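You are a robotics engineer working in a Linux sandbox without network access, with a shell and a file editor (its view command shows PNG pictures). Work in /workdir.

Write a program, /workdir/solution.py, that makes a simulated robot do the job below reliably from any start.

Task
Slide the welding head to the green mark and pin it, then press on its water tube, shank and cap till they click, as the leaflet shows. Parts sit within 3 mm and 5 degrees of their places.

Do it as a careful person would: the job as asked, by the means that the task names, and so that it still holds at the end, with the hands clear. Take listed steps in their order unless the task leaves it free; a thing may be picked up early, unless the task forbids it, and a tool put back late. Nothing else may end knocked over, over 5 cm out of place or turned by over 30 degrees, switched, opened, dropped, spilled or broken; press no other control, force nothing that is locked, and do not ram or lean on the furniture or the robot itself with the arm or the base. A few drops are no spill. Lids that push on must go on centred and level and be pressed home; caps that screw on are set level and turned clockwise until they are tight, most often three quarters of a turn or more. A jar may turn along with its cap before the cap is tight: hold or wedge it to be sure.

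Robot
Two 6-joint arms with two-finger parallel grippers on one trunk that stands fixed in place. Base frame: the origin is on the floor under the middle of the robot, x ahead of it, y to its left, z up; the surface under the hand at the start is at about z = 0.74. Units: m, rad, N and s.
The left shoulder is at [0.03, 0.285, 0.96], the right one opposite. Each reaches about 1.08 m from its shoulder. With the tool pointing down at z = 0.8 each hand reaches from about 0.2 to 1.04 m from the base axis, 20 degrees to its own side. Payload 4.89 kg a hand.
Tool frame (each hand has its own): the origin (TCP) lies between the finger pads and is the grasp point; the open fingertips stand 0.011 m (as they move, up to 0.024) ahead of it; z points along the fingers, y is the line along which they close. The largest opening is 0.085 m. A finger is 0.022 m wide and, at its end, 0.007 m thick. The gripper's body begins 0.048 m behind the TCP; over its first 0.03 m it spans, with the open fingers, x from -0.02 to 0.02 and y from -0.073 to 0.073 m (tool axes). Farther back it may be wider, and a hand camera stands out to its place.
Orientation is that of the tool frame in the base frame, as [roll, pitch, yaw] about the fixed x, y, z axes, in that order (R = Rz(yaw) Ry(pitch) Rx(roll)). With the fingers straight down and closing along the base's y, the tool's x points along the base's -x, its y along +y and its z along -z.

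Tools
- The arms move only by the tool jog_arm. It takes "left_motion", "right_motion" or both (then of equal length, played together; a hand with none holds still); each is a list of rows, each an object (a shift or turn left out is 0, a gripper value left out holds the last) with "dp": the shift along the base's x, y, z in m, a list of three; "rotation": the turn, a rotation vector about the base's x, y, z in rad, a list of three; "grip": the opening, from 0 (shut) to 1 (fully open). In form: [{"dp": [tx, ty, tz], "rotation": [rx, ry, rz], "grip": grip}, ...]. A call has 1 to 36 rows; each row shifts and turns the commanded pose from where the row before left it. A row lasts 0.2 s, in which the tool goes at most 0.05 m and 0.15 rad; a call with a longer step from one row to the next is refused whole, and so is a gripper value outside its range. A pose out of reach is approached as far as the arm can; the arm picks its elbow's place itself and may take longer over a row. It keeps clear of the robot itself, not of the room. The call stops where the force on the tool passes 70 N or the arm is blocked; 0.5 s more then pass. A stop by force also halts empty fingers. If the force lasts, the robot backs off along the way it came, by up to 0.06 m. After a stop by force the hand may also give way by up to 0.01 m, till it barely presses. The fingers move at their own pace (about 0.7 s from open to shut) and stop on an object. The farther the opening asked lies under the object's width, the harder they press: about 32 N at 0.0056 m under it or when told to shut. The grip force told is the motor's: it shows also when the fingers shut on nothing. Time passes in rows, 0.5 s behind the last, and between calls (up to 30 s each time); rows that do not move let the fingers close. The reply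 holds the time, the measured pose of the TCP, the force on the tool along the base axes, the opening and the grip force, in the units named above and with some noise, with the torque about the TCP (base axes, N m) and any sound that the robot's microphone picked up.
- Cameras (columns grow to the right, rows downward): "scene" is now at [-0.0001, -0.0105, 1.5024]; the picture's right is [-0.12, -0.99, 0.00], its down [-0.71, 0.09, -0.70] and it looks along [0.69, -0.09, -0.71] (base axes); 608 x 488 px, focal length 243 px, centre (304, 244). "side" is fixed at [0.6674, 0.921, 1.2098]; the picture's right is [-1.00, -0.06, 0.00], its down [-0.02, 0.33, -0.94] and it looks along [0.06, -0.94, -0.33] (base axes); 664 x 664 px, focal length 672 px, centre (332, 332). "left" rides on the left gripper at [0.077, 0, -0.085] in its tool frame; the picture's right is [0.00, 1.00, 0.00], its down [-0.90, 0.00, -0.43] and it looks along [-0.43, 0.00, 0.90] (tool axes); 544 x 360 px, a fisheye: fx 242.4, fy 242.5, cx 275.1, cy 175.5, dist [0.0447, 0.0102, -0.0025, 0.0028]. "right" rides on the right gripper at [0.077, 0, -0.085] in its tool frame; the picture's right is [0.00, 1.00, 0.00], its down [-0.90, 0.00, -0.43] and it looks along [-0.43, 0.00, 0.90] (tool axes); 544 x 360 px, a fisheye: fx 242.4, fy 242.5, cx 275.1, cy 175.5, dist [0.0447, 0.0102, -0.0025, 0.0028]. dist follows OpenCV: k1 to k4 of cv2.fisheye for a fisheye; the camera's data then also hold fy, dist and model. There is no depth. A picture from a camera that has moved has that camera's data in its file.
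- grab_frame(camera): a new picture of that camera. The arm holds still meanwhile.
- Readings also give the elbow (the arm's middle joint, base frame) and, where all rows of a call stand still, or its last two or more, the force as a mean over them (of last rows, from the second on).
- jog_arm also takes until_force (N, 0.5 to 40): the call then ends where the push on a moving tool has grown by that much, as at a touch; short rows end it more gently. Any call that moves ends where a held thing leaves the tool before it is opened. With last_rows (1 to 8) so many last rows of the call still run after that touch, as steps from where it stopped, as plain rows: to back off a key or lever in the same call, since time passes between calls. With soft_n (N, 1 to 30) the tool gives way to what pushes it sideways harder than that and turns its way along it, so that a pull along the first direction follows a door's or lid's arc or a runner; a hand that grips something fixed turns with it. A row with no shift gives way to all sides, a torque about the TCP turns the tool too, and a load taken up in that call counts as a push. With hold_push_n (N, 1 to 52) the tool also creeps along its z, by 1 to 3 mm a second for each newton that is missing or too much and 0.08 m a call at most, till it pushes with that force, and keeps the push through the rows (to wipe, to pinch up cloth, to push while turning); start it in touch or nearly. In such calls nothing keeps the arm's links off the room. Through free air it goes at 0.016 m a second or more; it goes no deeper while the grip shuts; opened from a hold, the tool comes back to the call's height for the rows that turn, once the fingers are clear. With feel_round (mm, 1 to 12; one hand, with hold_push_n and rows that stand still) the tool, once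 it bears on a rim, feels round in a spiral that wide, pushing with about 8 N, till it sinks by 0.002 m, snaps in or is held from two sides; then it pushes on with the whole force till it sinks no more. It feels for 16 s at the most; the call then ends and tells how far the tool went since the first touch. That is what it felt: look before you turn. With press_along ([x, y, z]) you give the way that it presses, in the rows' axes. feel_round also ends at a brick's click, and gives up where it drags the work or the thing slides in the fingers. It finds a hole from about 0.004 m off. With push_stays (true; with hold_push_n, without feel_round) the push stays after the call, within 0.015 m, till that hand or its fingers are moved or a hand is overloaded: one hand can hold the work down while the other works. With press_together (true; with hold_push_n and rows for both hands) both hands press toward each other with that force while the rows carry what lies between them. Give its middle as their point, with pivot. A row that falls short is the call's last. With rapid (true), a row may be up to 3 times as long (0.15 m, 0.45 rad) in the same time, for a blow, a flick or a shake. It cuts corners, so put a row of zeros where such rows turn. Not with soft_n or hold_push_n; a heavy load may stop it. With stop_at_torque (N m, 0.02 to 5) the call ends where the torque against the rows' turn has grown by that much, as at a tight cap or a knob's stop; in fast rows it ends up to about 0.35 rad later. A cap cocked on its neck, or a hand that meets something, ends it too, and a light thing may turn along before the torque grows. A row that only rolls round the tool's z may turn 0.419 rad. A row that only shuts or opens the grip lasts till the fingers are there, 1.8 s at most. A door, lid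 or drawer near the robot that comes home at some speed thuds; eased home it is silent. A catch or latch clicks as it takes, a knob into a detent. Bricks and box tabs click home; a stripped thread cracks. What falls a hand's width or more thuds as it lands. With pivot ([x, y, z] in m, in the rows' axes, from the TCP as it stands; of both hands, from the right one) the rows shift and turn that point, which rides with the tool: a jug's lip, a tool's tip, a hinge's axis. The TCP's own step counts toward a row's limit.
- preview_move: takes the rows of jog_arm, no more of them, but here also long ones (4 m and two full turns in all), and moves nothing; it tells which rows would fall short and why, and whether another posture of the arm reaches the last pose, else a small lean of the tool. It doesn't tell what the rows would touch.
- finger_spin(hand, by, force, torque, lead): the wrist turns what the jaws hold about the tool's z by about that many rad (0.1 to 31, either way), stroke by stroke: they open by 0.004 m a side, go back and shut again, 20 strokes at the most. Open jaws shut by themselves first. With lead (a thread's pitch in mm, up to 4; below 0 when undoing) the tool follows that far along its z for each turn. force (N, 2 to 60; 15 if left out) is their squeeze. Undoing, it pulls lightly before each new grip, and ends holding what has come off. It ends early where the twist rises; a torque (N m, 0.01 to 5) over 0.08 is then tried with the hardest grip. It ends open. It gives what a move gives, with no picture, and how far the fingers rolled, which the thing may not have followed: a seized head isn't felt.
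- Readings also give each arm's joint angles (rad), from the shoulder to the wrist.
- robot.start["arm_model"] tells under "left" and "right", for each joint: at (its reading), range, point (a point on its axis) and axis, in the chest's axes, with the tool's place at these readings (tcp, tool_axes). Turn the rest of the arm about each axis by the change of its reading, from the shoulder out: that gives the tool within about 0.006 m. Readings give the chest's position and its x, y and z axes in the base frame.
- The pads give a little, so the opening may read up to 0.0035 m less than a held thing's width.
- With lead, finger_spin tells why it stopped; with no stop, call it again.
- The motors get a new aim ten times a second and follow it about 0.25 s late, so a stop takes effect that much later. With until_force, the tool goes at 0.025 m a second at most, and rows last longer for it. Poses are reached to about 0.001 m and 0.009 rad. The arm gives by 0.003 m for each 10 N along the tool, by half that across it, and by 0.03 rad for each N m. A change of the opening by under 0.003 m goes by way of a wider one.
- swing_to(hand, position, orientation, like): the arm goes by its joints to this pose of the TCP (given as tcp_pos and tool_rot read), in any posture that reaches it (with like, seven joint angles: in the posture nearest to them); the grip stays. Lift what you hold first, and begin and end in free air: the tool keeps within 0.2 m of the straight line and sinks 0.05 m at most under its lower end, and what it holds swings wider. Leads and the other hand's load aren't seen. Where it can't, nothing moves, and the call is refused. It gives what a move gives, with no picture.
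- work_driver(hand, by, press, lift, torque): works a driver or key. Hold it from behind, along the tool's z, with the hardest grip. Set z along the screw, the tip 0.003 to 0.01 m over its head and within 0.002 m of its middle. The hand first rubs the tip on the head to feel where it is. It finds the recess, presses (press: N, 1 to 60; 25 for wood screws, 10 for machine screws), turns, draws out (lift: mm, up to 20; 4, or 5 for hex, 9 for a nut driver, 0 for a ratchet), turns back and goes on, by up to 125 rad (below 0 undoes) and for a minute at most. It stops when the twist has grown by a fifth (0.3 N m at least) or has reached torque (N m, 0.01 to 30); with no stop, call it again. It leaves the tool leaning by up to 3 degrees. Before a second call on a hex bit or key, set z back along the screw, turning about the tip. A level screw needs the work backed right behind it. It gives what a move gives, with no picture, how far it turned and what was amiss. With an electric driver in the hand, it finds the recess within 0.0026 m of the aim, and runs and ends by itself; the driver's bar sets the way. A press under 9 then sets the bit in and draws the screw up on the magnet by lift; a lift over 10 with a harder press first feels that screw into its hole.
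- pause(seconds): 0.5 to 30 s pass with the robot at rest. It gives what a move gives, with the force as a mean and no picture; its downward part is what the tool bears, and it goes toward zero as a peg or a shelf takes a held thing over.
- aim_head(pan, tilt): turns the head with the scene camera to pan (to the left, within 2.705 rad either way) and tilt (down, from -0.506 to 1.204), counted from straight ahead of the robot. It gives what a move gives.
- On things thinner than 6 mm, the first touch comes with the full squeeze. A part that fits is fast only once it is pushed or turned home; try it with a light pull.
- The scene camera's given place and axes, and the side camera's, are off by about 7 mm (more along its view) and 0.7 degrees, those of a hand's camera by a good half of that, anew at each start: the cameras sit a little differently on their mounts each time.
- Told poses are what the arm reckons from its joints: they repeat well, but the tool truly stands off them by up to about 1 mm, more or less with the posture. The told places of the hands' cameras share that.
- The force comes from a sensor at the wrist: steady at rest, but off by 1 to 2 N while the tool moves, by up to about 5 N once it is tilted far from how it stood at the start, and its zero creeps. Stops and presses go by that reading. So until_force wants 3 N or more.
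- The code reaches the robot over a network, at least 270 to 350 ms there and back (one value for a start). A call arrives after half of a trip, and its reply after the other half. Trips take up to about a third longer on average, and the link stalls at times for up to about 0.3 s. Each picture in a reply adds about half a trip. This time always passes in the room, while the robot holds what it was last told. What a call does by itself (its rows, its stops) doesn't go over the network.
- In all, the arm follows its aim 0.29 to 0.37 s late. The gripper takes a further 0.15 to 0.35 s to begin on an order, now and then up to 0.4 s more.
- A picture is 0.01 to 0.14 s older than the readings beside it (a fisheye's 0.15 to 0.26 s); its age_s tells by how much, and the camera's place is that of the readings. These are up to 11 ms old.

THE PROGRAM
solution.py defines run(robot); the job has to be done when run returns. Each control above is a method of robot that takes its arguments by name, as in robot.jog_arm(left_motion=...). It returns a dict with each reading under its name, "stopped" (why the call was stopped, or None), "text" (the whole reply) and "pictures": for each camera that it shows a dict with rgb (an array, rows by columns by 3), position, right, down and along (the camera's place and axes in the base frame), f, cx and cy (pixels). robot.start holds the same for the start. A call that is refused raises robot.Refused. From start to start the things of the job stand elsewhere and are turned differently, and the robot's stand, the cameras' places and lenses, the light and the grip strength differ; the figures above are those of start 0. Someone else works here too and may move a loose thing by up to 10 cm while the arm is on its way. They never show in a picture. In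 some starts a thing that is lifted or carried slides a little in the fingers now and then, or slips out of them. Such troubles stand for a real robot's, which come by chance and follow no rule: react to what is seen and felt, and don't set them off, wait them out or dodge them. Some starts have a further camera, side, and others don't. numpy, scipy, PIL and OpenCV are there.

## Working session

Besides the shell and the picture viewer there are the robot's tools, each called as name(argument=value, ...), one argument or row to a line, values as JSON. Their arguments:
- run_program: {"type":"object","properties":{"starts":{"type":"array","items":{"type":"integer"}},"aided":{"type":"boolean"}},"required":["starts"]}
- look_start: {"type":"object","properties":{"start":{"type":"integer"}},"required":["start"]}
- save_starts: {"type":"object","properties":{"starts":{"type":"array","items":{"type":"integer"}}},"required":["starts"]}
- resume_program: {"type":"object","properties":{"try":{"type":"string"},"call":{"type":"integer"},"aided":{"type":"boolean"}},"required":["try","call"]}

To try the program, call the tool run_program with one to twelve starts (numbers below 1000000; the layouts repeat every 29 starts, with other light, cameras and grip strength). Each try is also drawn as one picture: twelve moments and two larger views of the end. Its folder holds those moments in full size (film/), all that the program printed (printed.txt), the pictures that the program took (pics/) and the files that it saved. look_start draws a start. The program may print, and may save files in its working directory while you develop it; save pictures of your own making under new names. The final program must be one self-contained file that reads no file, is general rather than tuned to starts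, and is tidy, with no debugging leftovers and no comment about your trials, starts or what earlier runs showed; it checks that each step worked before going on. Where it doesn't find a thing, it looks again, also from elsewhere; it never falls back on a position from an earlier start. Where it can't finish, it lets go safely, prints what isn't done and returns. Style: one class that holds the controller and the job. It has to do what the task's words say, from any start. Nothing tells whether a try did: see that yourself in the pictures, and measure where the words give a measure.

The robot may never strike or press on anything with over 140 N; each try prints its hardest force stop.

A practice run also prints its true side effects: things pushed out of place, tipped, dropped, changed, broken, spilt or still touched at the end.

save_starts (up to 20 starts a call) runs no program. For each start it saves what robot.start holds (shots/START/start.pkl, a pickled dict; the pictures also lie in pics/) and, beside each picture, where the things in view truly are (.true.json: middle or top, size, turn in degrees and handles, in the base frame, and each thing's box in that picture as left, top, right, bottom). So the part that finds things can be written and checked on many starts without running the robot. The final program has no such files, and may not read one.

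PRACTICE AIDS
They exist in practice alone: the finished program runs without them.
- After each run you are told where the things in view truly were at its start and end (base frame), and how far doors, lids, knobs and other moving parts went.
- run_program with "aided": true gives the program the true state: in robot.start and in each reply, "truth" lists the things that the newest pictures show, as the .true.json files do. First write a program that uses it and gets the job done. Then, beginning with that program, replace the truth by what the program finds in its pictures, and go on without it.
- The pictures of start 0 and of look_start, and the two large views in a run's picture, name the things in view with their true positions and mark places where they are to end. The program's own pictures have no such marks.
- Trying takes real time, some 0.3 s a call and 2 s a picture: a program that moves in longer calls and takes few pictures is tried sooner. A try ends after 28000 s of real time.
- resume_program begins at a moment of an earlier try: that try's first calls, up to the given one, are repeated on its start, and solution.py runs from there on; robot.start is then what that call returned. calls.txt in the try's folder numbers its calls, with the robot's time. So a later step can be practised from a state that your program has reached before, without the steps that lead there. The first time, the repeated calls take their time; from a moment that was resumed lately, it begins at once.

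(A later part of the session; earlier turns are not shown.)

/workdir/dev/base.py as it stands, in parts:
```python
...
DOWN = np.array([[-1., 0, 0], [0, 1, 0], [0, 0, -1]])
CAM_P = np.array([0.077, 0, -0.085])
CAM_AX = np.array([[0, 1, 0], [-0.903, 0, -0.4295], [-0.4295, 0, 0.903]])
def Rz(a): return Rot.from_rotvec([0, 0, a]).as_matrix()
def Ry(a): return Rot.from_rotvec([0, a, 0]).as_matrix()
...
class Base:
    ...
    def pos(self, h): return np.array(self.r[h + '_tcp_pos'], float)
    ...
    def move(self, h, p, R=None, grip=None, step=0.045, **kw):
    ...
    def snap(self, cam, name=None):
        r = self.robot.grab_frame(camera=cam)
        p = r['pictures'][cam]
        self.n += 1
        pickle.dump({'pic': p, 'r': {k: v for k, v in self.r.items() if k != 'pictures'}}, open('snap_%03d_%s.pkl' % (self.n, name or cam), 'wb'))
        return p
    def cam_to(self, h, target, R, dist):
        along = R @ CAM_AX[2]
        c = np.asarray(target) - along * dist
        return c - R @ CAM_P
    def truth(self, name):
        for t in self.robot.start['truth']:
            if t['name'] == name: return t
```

run_program(
  starts=[28],
  aided=true,
)

```text
start 28: the program ran to its end; ended at 31 s after 29 calls; force stops 0; side effects: none; picture: runs/004_start28/film.png
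truly, at the start (base frame, m): locking pin middle [0.593, -0.257, 0.765], turned -105.0 degrees; brass water tube middle [0.479, -0.218, 0.78], turned -121.0 degrees; copper shank middle [0.826, -0.047, 0.788], turned -44.0 degrees; copper tip cap middle [0.723, -0.105, 0.75], turned -148.0 degrees; welding head middle [0.565, 0.175, 0.792], slid to 0.0 (shut 0.0, open 0.05); grey parts holder middle [0.479, -0.218, 0.752], turned -121.0 degrees; leaflet middle [0.832, 0.286, 0.873], turned -83.0 degrees
truly, at the end (base frame, m): locking pin middle [0.593, -0.257, 0.765], turned -105.0 degrees; brass water tube middle [0.479, -0.218, 0.78], turned -121.0 degrees; copper shank middle [0.826, -0.047, 0.788], turned -44.0 degrees; copper tip cap middle [0.723, -0.105, 0.75], turned -148.0 degrees; grey parts holder middle [0.479, -0.218, 0.752], turned -121.0 degrees; welding head middle [0.565, 0.175, 0.792], slid to 0.0 (shut 0.0, open 0.05)
truly, parts that move: welding head slides from 0 (shut) to 50 (open) mm: 0 at the start, 0 to 0 on the way, 0 at the end
[{'name': 'locking pin', 'centre': [0.593, -0.257, 0.765], 'size': [0.023, 0.023, 0.051], 'yaw': -105.0, 'tilt': 0, 'foot_top_z': [0.74, 0.791]}, {'name': 'brass water tube', 'centre': [0.479, -0.218, 0.78], 'size': [0.006, 0.006, 0.068], 'yaw': -121.0, 'tilt': 0, 'foot_top_z': [0.746, 0.814]}, {'name': 'copper shank', 'centre': [0.826, -0.047, 0.788], 'size': [0.027, 0.031, 0.097], 'yaw': -44.0, 'tilt': 0, 'foot_top_z': [0.74, 0.837]}, {'name': 'copper tip cap', 'centre': [0.723, -0.105, 0.75], 'size': [0.016, 0.016, 0.02], 'yaw': -148.0, 'tilt': 0, 'foot_top_z': [0.74, 0.76]}, {'name': 'welding head', 'centre': [0.565, 0.175, 0.792], 'handles': [[0.565, 0.225, 0.868]], 'moves': 'slides', 'axis': [0.0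, -1.0, 0.0], 'now': 0.0, 'shut_open': [0.0, 0.05]}, {'name': 'grey parts holder', 'centre': [0.479, -0.218, 0.752], 'size': [0.14, 0.056, 0.025], 'yaw': -121.0, 'tilt': 0, 'foot_top_z': [0.74, 0.765]}, {'name': 'leaflet', 'centre': [0.832, 0.286, 0.873], 'size': [0.42, 0.193, 0.265], 'yaw': -83.0, 'tilt': 0, 'foot_top_z': [0.74, 1.005]}]
time: 2.0
left_tcp_pos: [0.703, 0.2707, 1.026]
left_tool_rot: [-3.14, 0.38, -3.018]
left_force: [-0.1, -0.1, 0.3]
left_torque: [-0.01, 0.0, 0.0]
left_grip_width: 0.0851
left_finger_force: 0.0
left_joint angles: [0.047, 0.258, 0.0, 1.724, 2.36, 1.632, 0.159]
left_elbow: [0.1681, 0.4081, 1.3709]
right_tcp_pos: [0.4867, -0.2779, 1.0998]
right_tool_rot: [-3.141, 0.0, 3.142]
right_force: [0.6, 0.3, 0.1]
right_torque: [-0.04, 0.09, 0.01]
right_grip_width: 0.0851
right_finger_force: 0.0
right_joint angles: [0.019, -0.143, 0.0, 1.813, 1.67, 1.571, 0.019]
right_elbow: [-0.001, -0.4141, 1.3809]
left joints allow a turn about the tool's z of: [3.142, -2.793]
chest position: [-0.0001, -0.0002, 0.9601]
chest axes: [[1.0, 0.0, 0.0001], [0.0, 1.0, 0.0001], [-0.0001, -0.0001, 1.0]]
head pan, tilt: [-0.031, 0.674] []
```

```bash
cd /workdir && ls runs/004_start28 runs/004_start28/* && cat runs/004_start28/calls.txt | head -8 && cat > dev/mont.py <<'EOF'
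import sys
from PIL import Image
def mont(files,out,cols=2,scale=1.0,rot=False,crop=None):
    ims=[Image.open(f).convert('RGB') for f in files]
    if crop: ims=[i.crop(crop) for i in ims]
    if rot: ims=[i.rotate(180) for i in ims]
    ims=[i.resize((int(i.width*scale),int(i.height*scale)),Image.LANCZOS) for i in ims]
    w=max(i.width for i in ims);h=max(i.height for i in ims)
    W=Image.new('RGB',(w*cols,h*((len(ims)+cols-1)//cols)))
    for k,i in enumerate(ims): W.paste(i,((k%cols)*w,(k//cols)*h))
    W.save(out)
if __name__=='__main__':
    import argparse
    a=argparse.ArgumentParser();a.add_argument('files',nargs='+');a.add_argument('-o',default='v/m.png');a.add_argument('-c',type=int,default=2);a.add_argument('-s',type=float,default=1);a.add_argument('-r',action='store_true');a.add_argument('--crop',default=None)
    a=a.parse_args();mont(a.files,a.o,a.c,a.s,a.r,tuple(map(int,a.crop.split(','))) if a.crop else None)
EOF
```

```text
runs/004_start28/calls.txt
runs/004_start28/film.png
runs/004_start28/printed.txt
runs/004_start28/snap_001_left.pkl
runs/004_start28/snap_002_left.pkl
runs/004_start28/snap_003_left.pkl
runs/004_start28/snap_004_left.pkl
runs/004_start28/snap_005_left.pkl
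runs/004_start28/snap_006_left.pkl
runs/004_start28/snap_007_left.pkl
runs/004_start28/snap_008_left.pkl
runs/004_start28/snap_009_left.pkl
runs/004_start28/snap_010_left.pkl
runs/004_start28/snap_011_left.pkl
runs/004_start28/snap_012_left.pkl
runs/004_start28/snap_013_left.pkl
runs/004_start28/snap_014_side.pkl
runs/004_start28/snap_015_scene.pkl
runs/004_start28/solution.py

runs/004_start28:
calls.txt
film
film.png
pics
printed.txt
snap_001_left.pkl
snap_002_left.pkl
snap_003_left.pkl
snap_004_left.pkl
snap_005_left.pkl
snap_006_left.pkl
snap_007_left.pkl
snap_008_left.pkl
snap_009_left.pkl
snap_010_left.pkl
snap_011_left.pkl
snap_012_left.pkl
snap_013_left.pkl
snap_014_side.pkl
snap_015_scene.pkl
solution.py

runs/004_start28/film:
00_0s.png
01_6s.png
02_6s.png
03_11s.png
04_18s.png
05_18s.png
06_24s.png
07_24s.png
08_30s.png
09_31s.png
10_31s.png
11_31s.png

runs/004_start28/pics:
000_left.json
000_left.png
000_right.json
000_right.png
000_scene.json
000_scene.png
000_side.json
000_side.png
002_left.json
002_left.png
004_left.json
004_left.png
007_left.json
007_left.png
009_left.json
009_left.png
011_left.json
011_left.png
014_left.json
014_left.png
016_left.json
016_left.png
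019_left.json
019_left.png
021_left.json
021_left.png
025_left.json
025_left.png
027_left.json
027_left.png
029_left.json
029_left.png
032_left.json
032_left.png
033_side.json
033_side.png
034_scene.json
034_scene.png
1 2.0 s jog_arm
2 2.3 s grab_frame
3 4.4 s jog_arm
4 4.7 s grab_frame
5 6.4 s jog_arm
6 6.7 s grab_frame
7 8.3 s jog_arm
8 8.6 s grab_frame
```

```bash
cd /workdir && P=runs/004_start28/pics; python3 dev/mont.py $P/002_left.png -c 1 -s 2.5 -r -o v/a.png; python3 dev/mont.py $P/004_left.png $P/007_left.png $P/009_left.png $P/011_left.png -r -s 2.6 --crop 110,0,440,290 -o v/b.png; python3 dev/mont.py  $P/021_left.png $P/019_left.png $P/016_left.png $P/014_left.png -r -s 2.6 --crop 110,0,440,290 -o v/c.png; python3 dev/mont.py  $P/025_left.png $P/027_left.png $P/029_left.png $P/032_left.png -r -s 1.8 -o v/d.png
```

```text
(no output)
```

View /workdir/v/b.png

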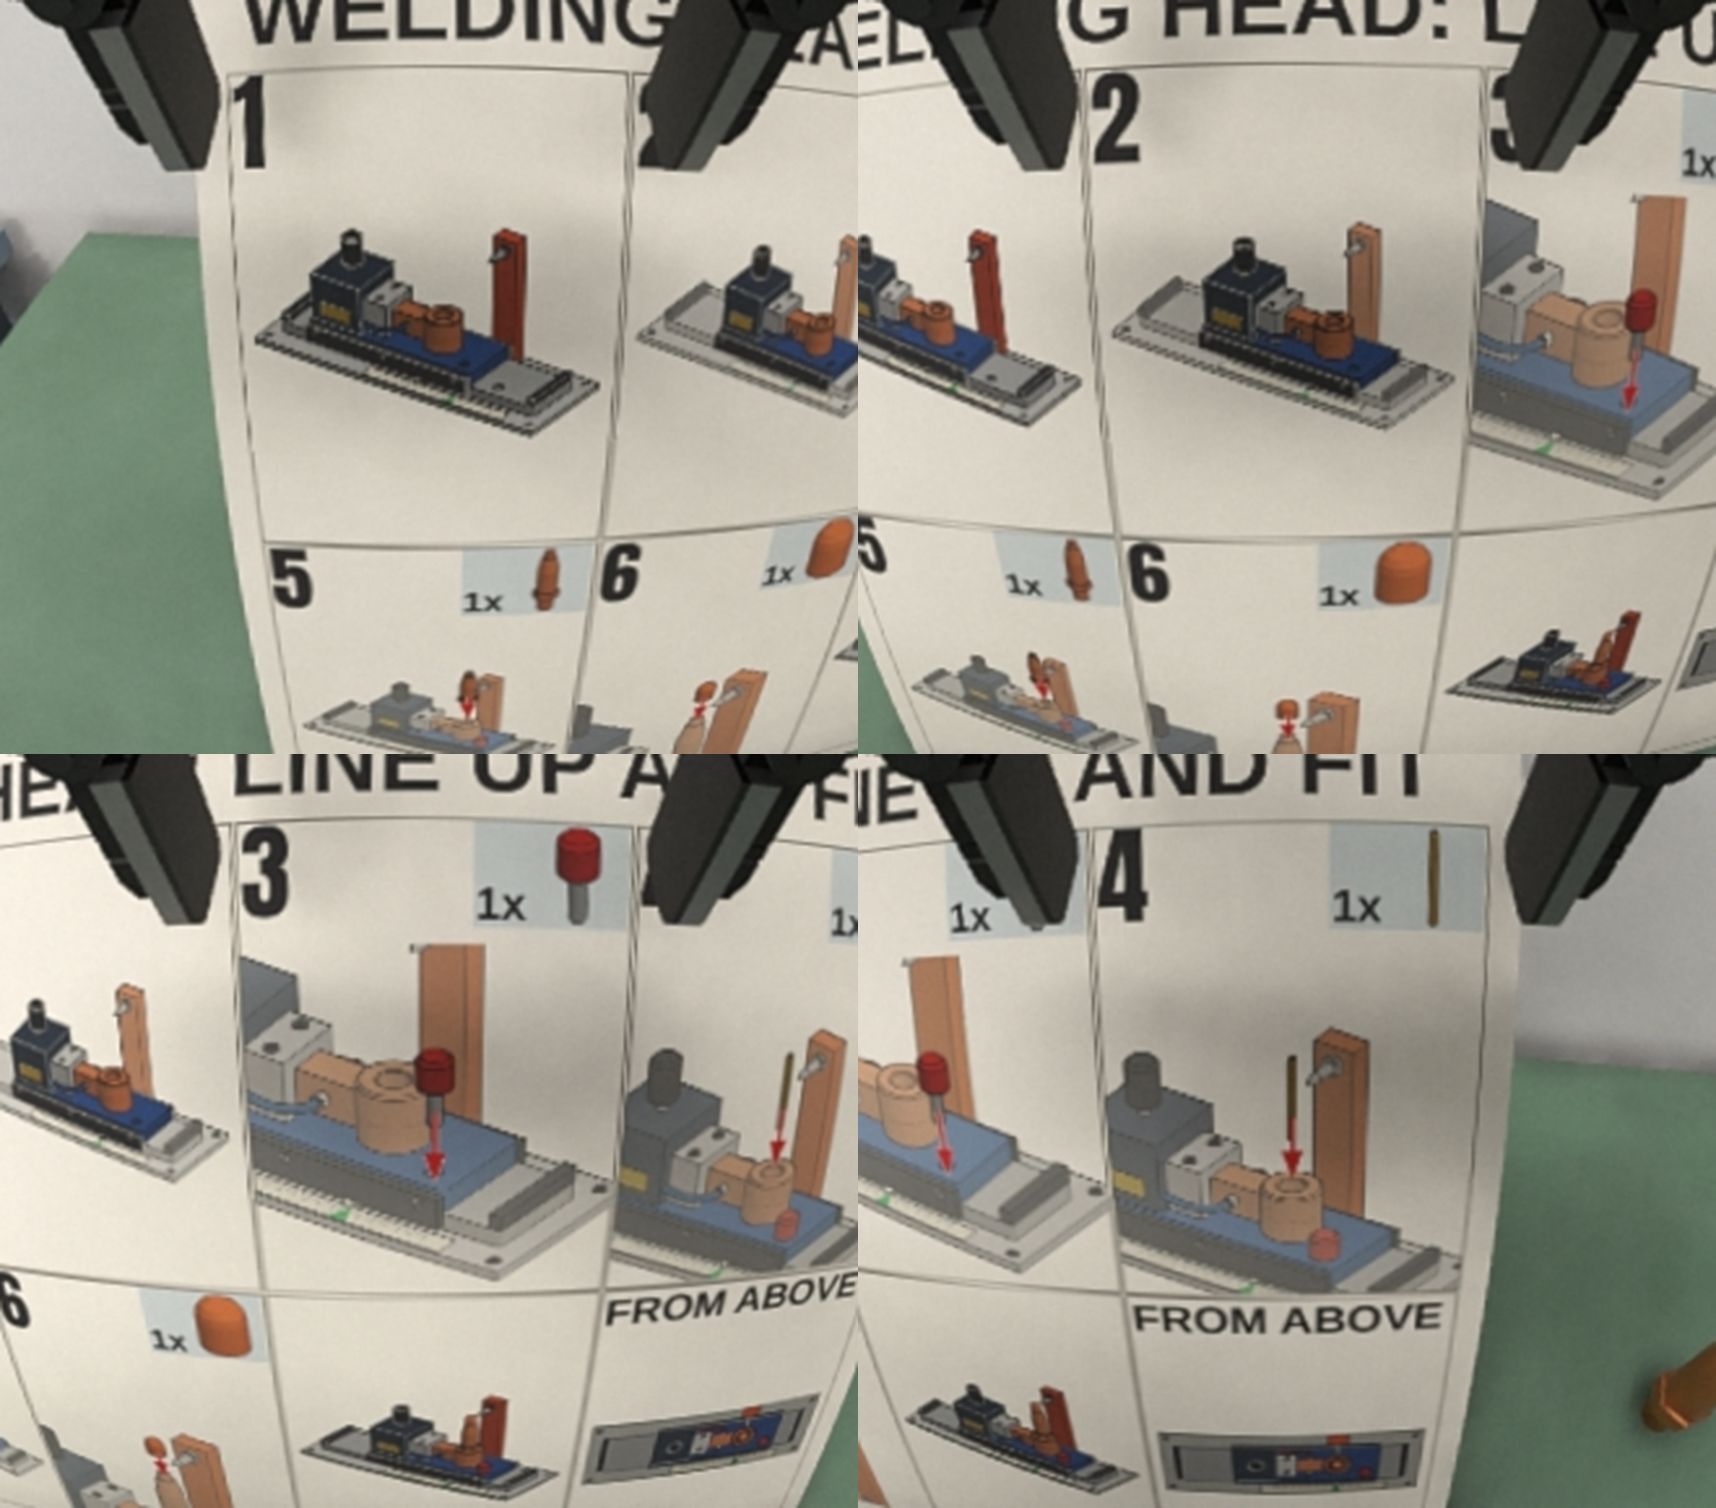

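View /workdir/v/c.png

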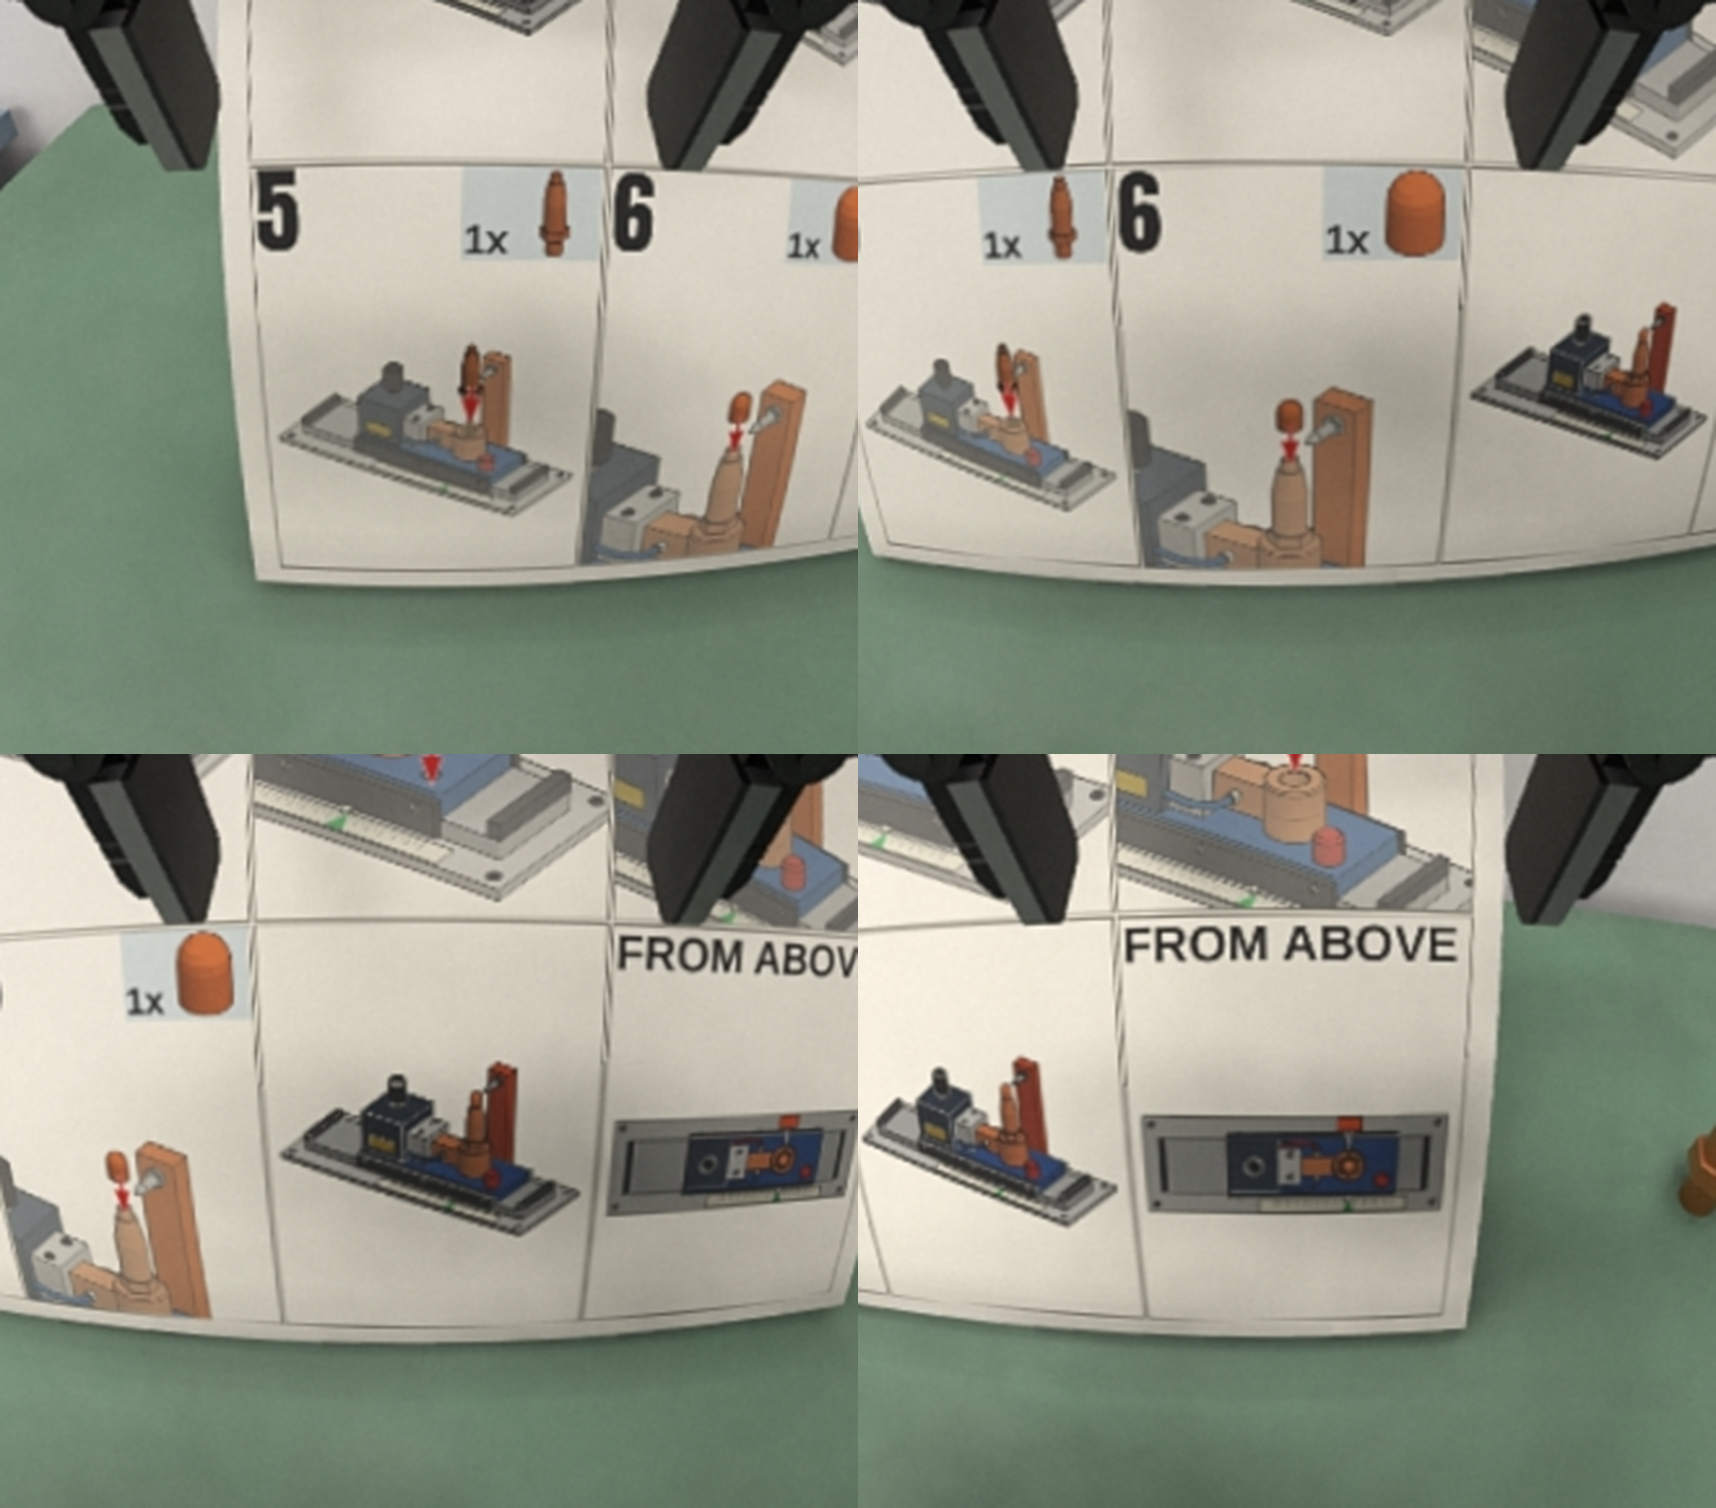

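View /workdir/v/d.png

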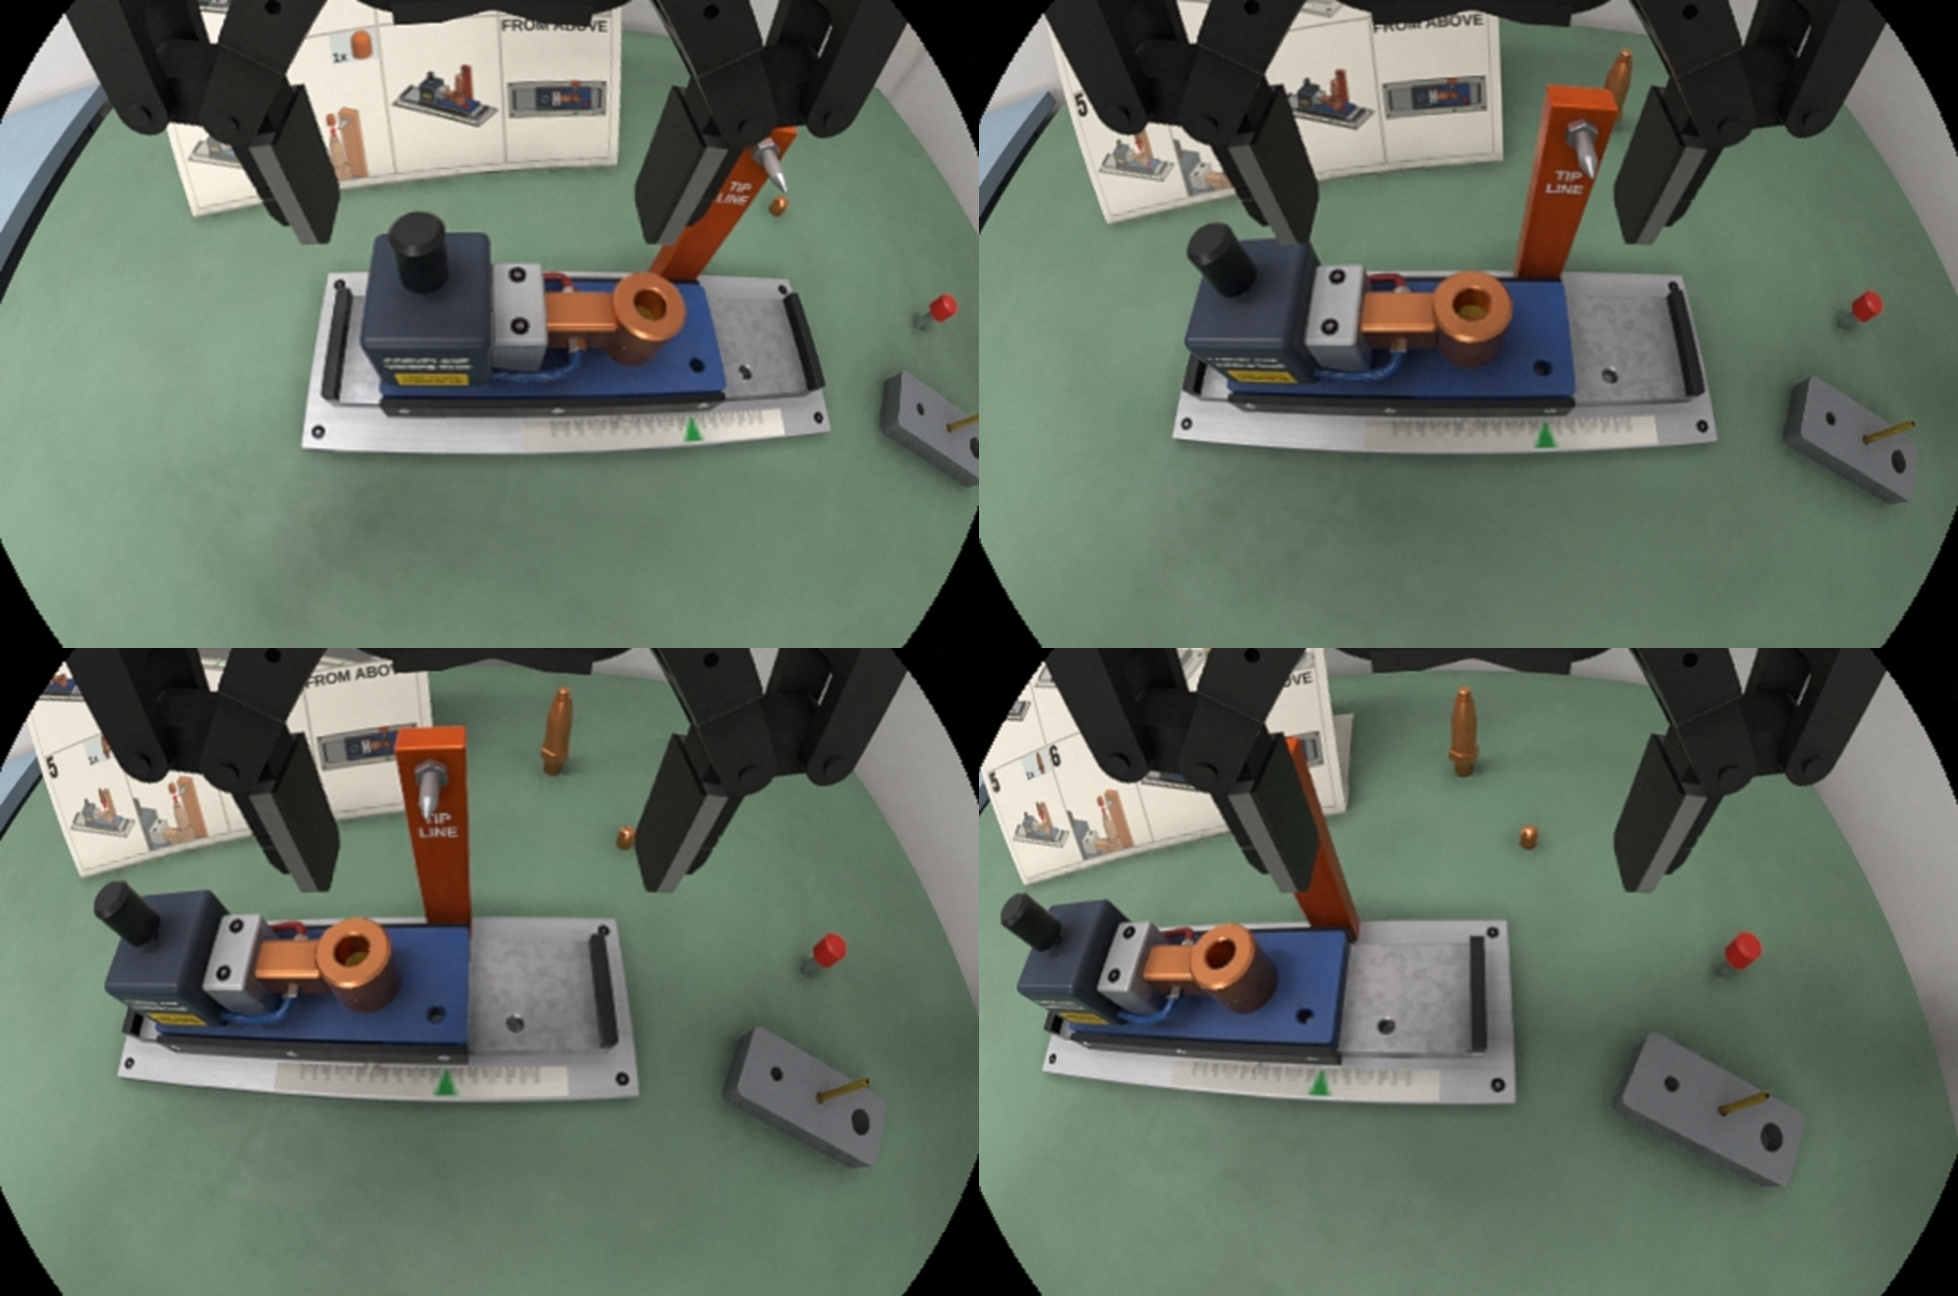

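```bash
cd /workdir && cat > dev/e2.py <<'EOF'
def run(robot):
    b = Base(robot)
    H = np.array(b.truth('welding head')['centre'])
    b.move('left', [0.45, 0.50, 1.15], DOWN)
    T = H + [0, -0.10, -0.01]
    for yaw, pitch, d in ((0, 0, .27), (45, 0, .27), (90, 0, .27), (90, 25, .3), (0, 25, .3), (-45, 0, .27), (-90, 0, .27), (-90, -20, .27), (-40, -25, .25), (0, -25, .2), (0,-45,.2), (60, -35, .21), (60, -15, .25)):
        R = Rz(np.radians(yaw)) @ Ry(np.radians(-pitch * -1)) @ DOWN
        p = b.cam_to('right', T, R, d)
        up = b.pos('right'); up[2] = max(up[2], 0.99)
        b.move('right', up)
        b.move('right', [p[0], p[1], max(p[2], 0.99)], R)
        b.move('right', p, R)
        print(yaw, pitch, p, b.pos('right'), b.r['stopped'])
        b.snap('right')
    b.move('right', b.pos('right') + [0, 0, 0.12])
    for name in ('locking pin', 'copper tip cap', 'copper shank', 'brass water tube'):
        c = np.array(b.truth(name)['centre'])
        for yaw, pitch, d in ((0, 0, .23), (0, -40, .17), (30, -30, .17)):
            if name == 'brass water tube': yaw += 40; pitch = max(pitch, -30)
            R = Rz(np.radians(yaw)) @ Ry(np.radians(pitch)) @ DOWN
            p = b.cam_to('right', c, R, d)
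            if pitch == 0:
                b.move('right', [*b.pos('right')[:2], 0.98]); b.move('right', [p[0], p[1], 0.98], R)
            b.move('right', p, R)
            print(name, p, b.pos('right'), b.r['stopped'])
            b.snap('right')
EOF
cat dev/base.py dev/e2.py > solution.py
python3 - <<'EOF'
import sys; sys.path.insert(0,'dev')
from base import *
T=np.array([0.565,0.075,0.782])
for yaw, pitch, d in ((0, 0, .27), (45, 0, .27), (90, 0, .27), (90, 25, .3), (0, 25, .3), (-45, 0, .27), (-90, 0, .27), (-90, -20, .27), (-40, -25, .25), (0, -25, .2), (0,-45,.2), (60, -35, .21), (60, -15, .25)):
    R = Rz(np.radians(yaw)) @ Ry(np.radians(pitch)) @ DOWN
    along=R@CAM_AX[2]; c=T-along*d
    print(yaw,pitch,c.round(3),(c-R@CAM_P).round(3),R[:,2].round(2))
EOF
```

```text
0 0 [0.449 0.075 1.026] [0.526 0.075 0.941] [ 0.  0. -1.]
45 0 [ 0.483 -0.007  1.026] [0.537 0.047 0.941] [ 0.  0. -1.]
90 0 [ 0.565 -0.041  1.026] [0.565 0.036 0.941] [ 0.  0. -1.]
90 25 [0.565 0.073 1.082] [0.565 0.107 0.972] [-0.   -0.42 -0.91]
0 25 [0.563 0.075 1.082] [0.597 0.075 0.972] [-0.42  0.   -0.91]
-45 0 [0.483 0.157 1.026] [0.537 0.103 0.941] [ 0.  0. -1.]
-90 0 [0.565 0.191 1.026] [0.565 0.114 0.941] [ 0.  0. -1.]
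-90 -20 [0.565 0.267 0.971] [0.565 0.166 0.918] [ 0.   -0.34 -0.94]
-40 -25 [0.417 0.199 0.941] [0.498 0.131 0.897] [ 0.32 -0.27 -0.91]
0 -25 [0.411 0.075 0.909] [0.517 0.075 0.865] [ 0.42  0.   -0.91]
0 -45 [0.377 0.075 0.849] [0.491 0.075 0.843] [ 0.71  0.   -0.71]
60 -35 [ 0.474 -0.083  0.886] [0.53  0.014 0.86 ] [ 0.29  0.5  -0.82]
60 -15 [ 0.484 -0.065  0.972] [0.532 0.018 0.91 ] [ 0.13  0.22 -0.97]
```

run_program(
  starts=[28],
  aided=true,
)

```text
start 28: the program ran to its end; ended at 114 s after 86 calls; force stops 0; side effects: none; picture: runs/005_start28/film.png
truly, at the start (base frame, m): locking pin middle [0.593, -0.257, 0.765], turned -105.0 degrees; brass water tube middle [0.479, -0.218, 0.78], turned -121.0 degrees; copper shank middle [0.826, -0.047, 0.788], turned -44.0 degrees; copper tip cap middle [0.723, -0.105, 0.75], turned -148.0 degrees; welding head middle [0.565, 0.175, 0.792], slid to 0.0 (shut 0.0, open 0.05); grey parts holder middle [0.479, -0.218, 0.752], turned -121.0 degrees; leaflet middle [0.832, 0.286, 0.873], turned -83.0 degrees
truly, at the end (base frame, m): locking pin middle [0.593, -0.257, 0.765], turned -105.0 degrees; brass water tube middle [0.479, -0.218, 0.78], turned -121.0 degrees; copper shank middle [0.826, -0.047, 0.788], turned -44.0 degrees; copper tip cap middle [0.723, -0.105, 0.75], turned -148.0 degrees; grey parts holder middle [0.479, -0.218, 0.752], turned -121.0 degrees; welding head middle [0.565, 0.175, 0.792], slid to 0.0 (shut 0.0, open 0.05)
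truly, parts that move: welding head slides from 0 (shut) to 50 (open) mm: 0 at the start, 0 to 0 on the way, 0 at the end
0 0 [0.526035 0.075    0.94081 ] [0.5263 0.0744 0.9411] None
45 0 [0.53744758 0.04744758 0.94081   ] [0.5371 0.0467 0.9414] None
90 0 [0.565    0.036035 0.94081 ] [0.5653 0.0364 0.9415] None
90 25 [0.565      0.10657268 0.97239537] [0.5644 0.1062 0.9728] None
0 25 [0.59657268 0.075      0.97239537] [0.5961 0.0751 0.9725] None
-45 0 [0.53744758 0.10255242 0.94081   ] [0.5371 0.1027 0.9405] None
-90 0 [0.565    0.113965 0.94081 ] [0.5645 0.1137 0.9411] None
-90 -20 [0.565      0.16593134 0.91790577] [0.5657 0.1657 0.9173] None
-40 -25 [0.49834447 0.13093063 0.89672579] [0.4983 0.131  0.8961] None
0 -25 [0.51653155 0.075      0.86488172] [0.5167 0.0747 0.8653] None
0 -45 [0.49110734 0.075      0.84330616] [0.4913 0.0752 0.8437] None
60 -35 [0.52958899 0.01366634 0.86013954] [0.5296 0.0142 0.8595] None
60 -15 [0.53211561 0.01804257 0.91009243] [0.5321 0.0181 0.9102] None
locking pin [ 0.571215 -0.257     0.88769 ] [ 0.571  -0.256   0.8878] None
locking pin [ 0.55201531 -0.257       0.82004321] [ 0.5517 -0.2576  0.8204] None
locking pin [ 0.56632305 -0.27240194  0.8263239 ] [ 0.5671 -0.2726  0.8262] None
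copper tip cap [ 0.701215 -0.105     0.87269 ] [ 0.7015 -0.1052  0.873 ] None
copper tip cap [ 0.68201531 -0.105       0.80504321] [ 0.6819 -0.1056  0.8049] None
copper tip cap [ 0.69632305 -0.12040194  0.8113239 ] [ 0.6957 -0.1202  0.8111] None
copper shank [ 0.804215 -0.047     0.91069 ] [ 0.8045 -0.0476  0.9097] None
copper shank [ 0.78501531 -0.047       0.84304321] [ 0.7849 -0.0467  0.8445] None
copper shank [ 0.79932305 -0.06240194  0.8493239 ] [ 0.7995 -0.0625  0.849 ] None
brass water tube [ 0.46231172 -0.23200313  0.90269   ] [ 0.4619 -0.2322  0.9027] None
brass water tube [ 0.45540285 -0.23780036  0.8413239 ] [ 0.4558 -0.2374  0.8429] None
brass water tube [ 0.46846445 -0.24694619  0.8413239 ] [ 0.4685 -0.2472  0.8404] None
```

```bash
cd /workdir && P=runs/005_start28/pics; F=($(ls $P/*right.png | tail -n +2)); echo ${#F[@]}; python3 dev/mont.py ${F[@]:0:12} -c 3 -s 1.2 -r -o v/a.png; python3 dev/mont.py ${F[@]:13:12} -c 6 -s 2.2 -r --crop 205,70,345,280 -o v/b.png
```

```text
25
```

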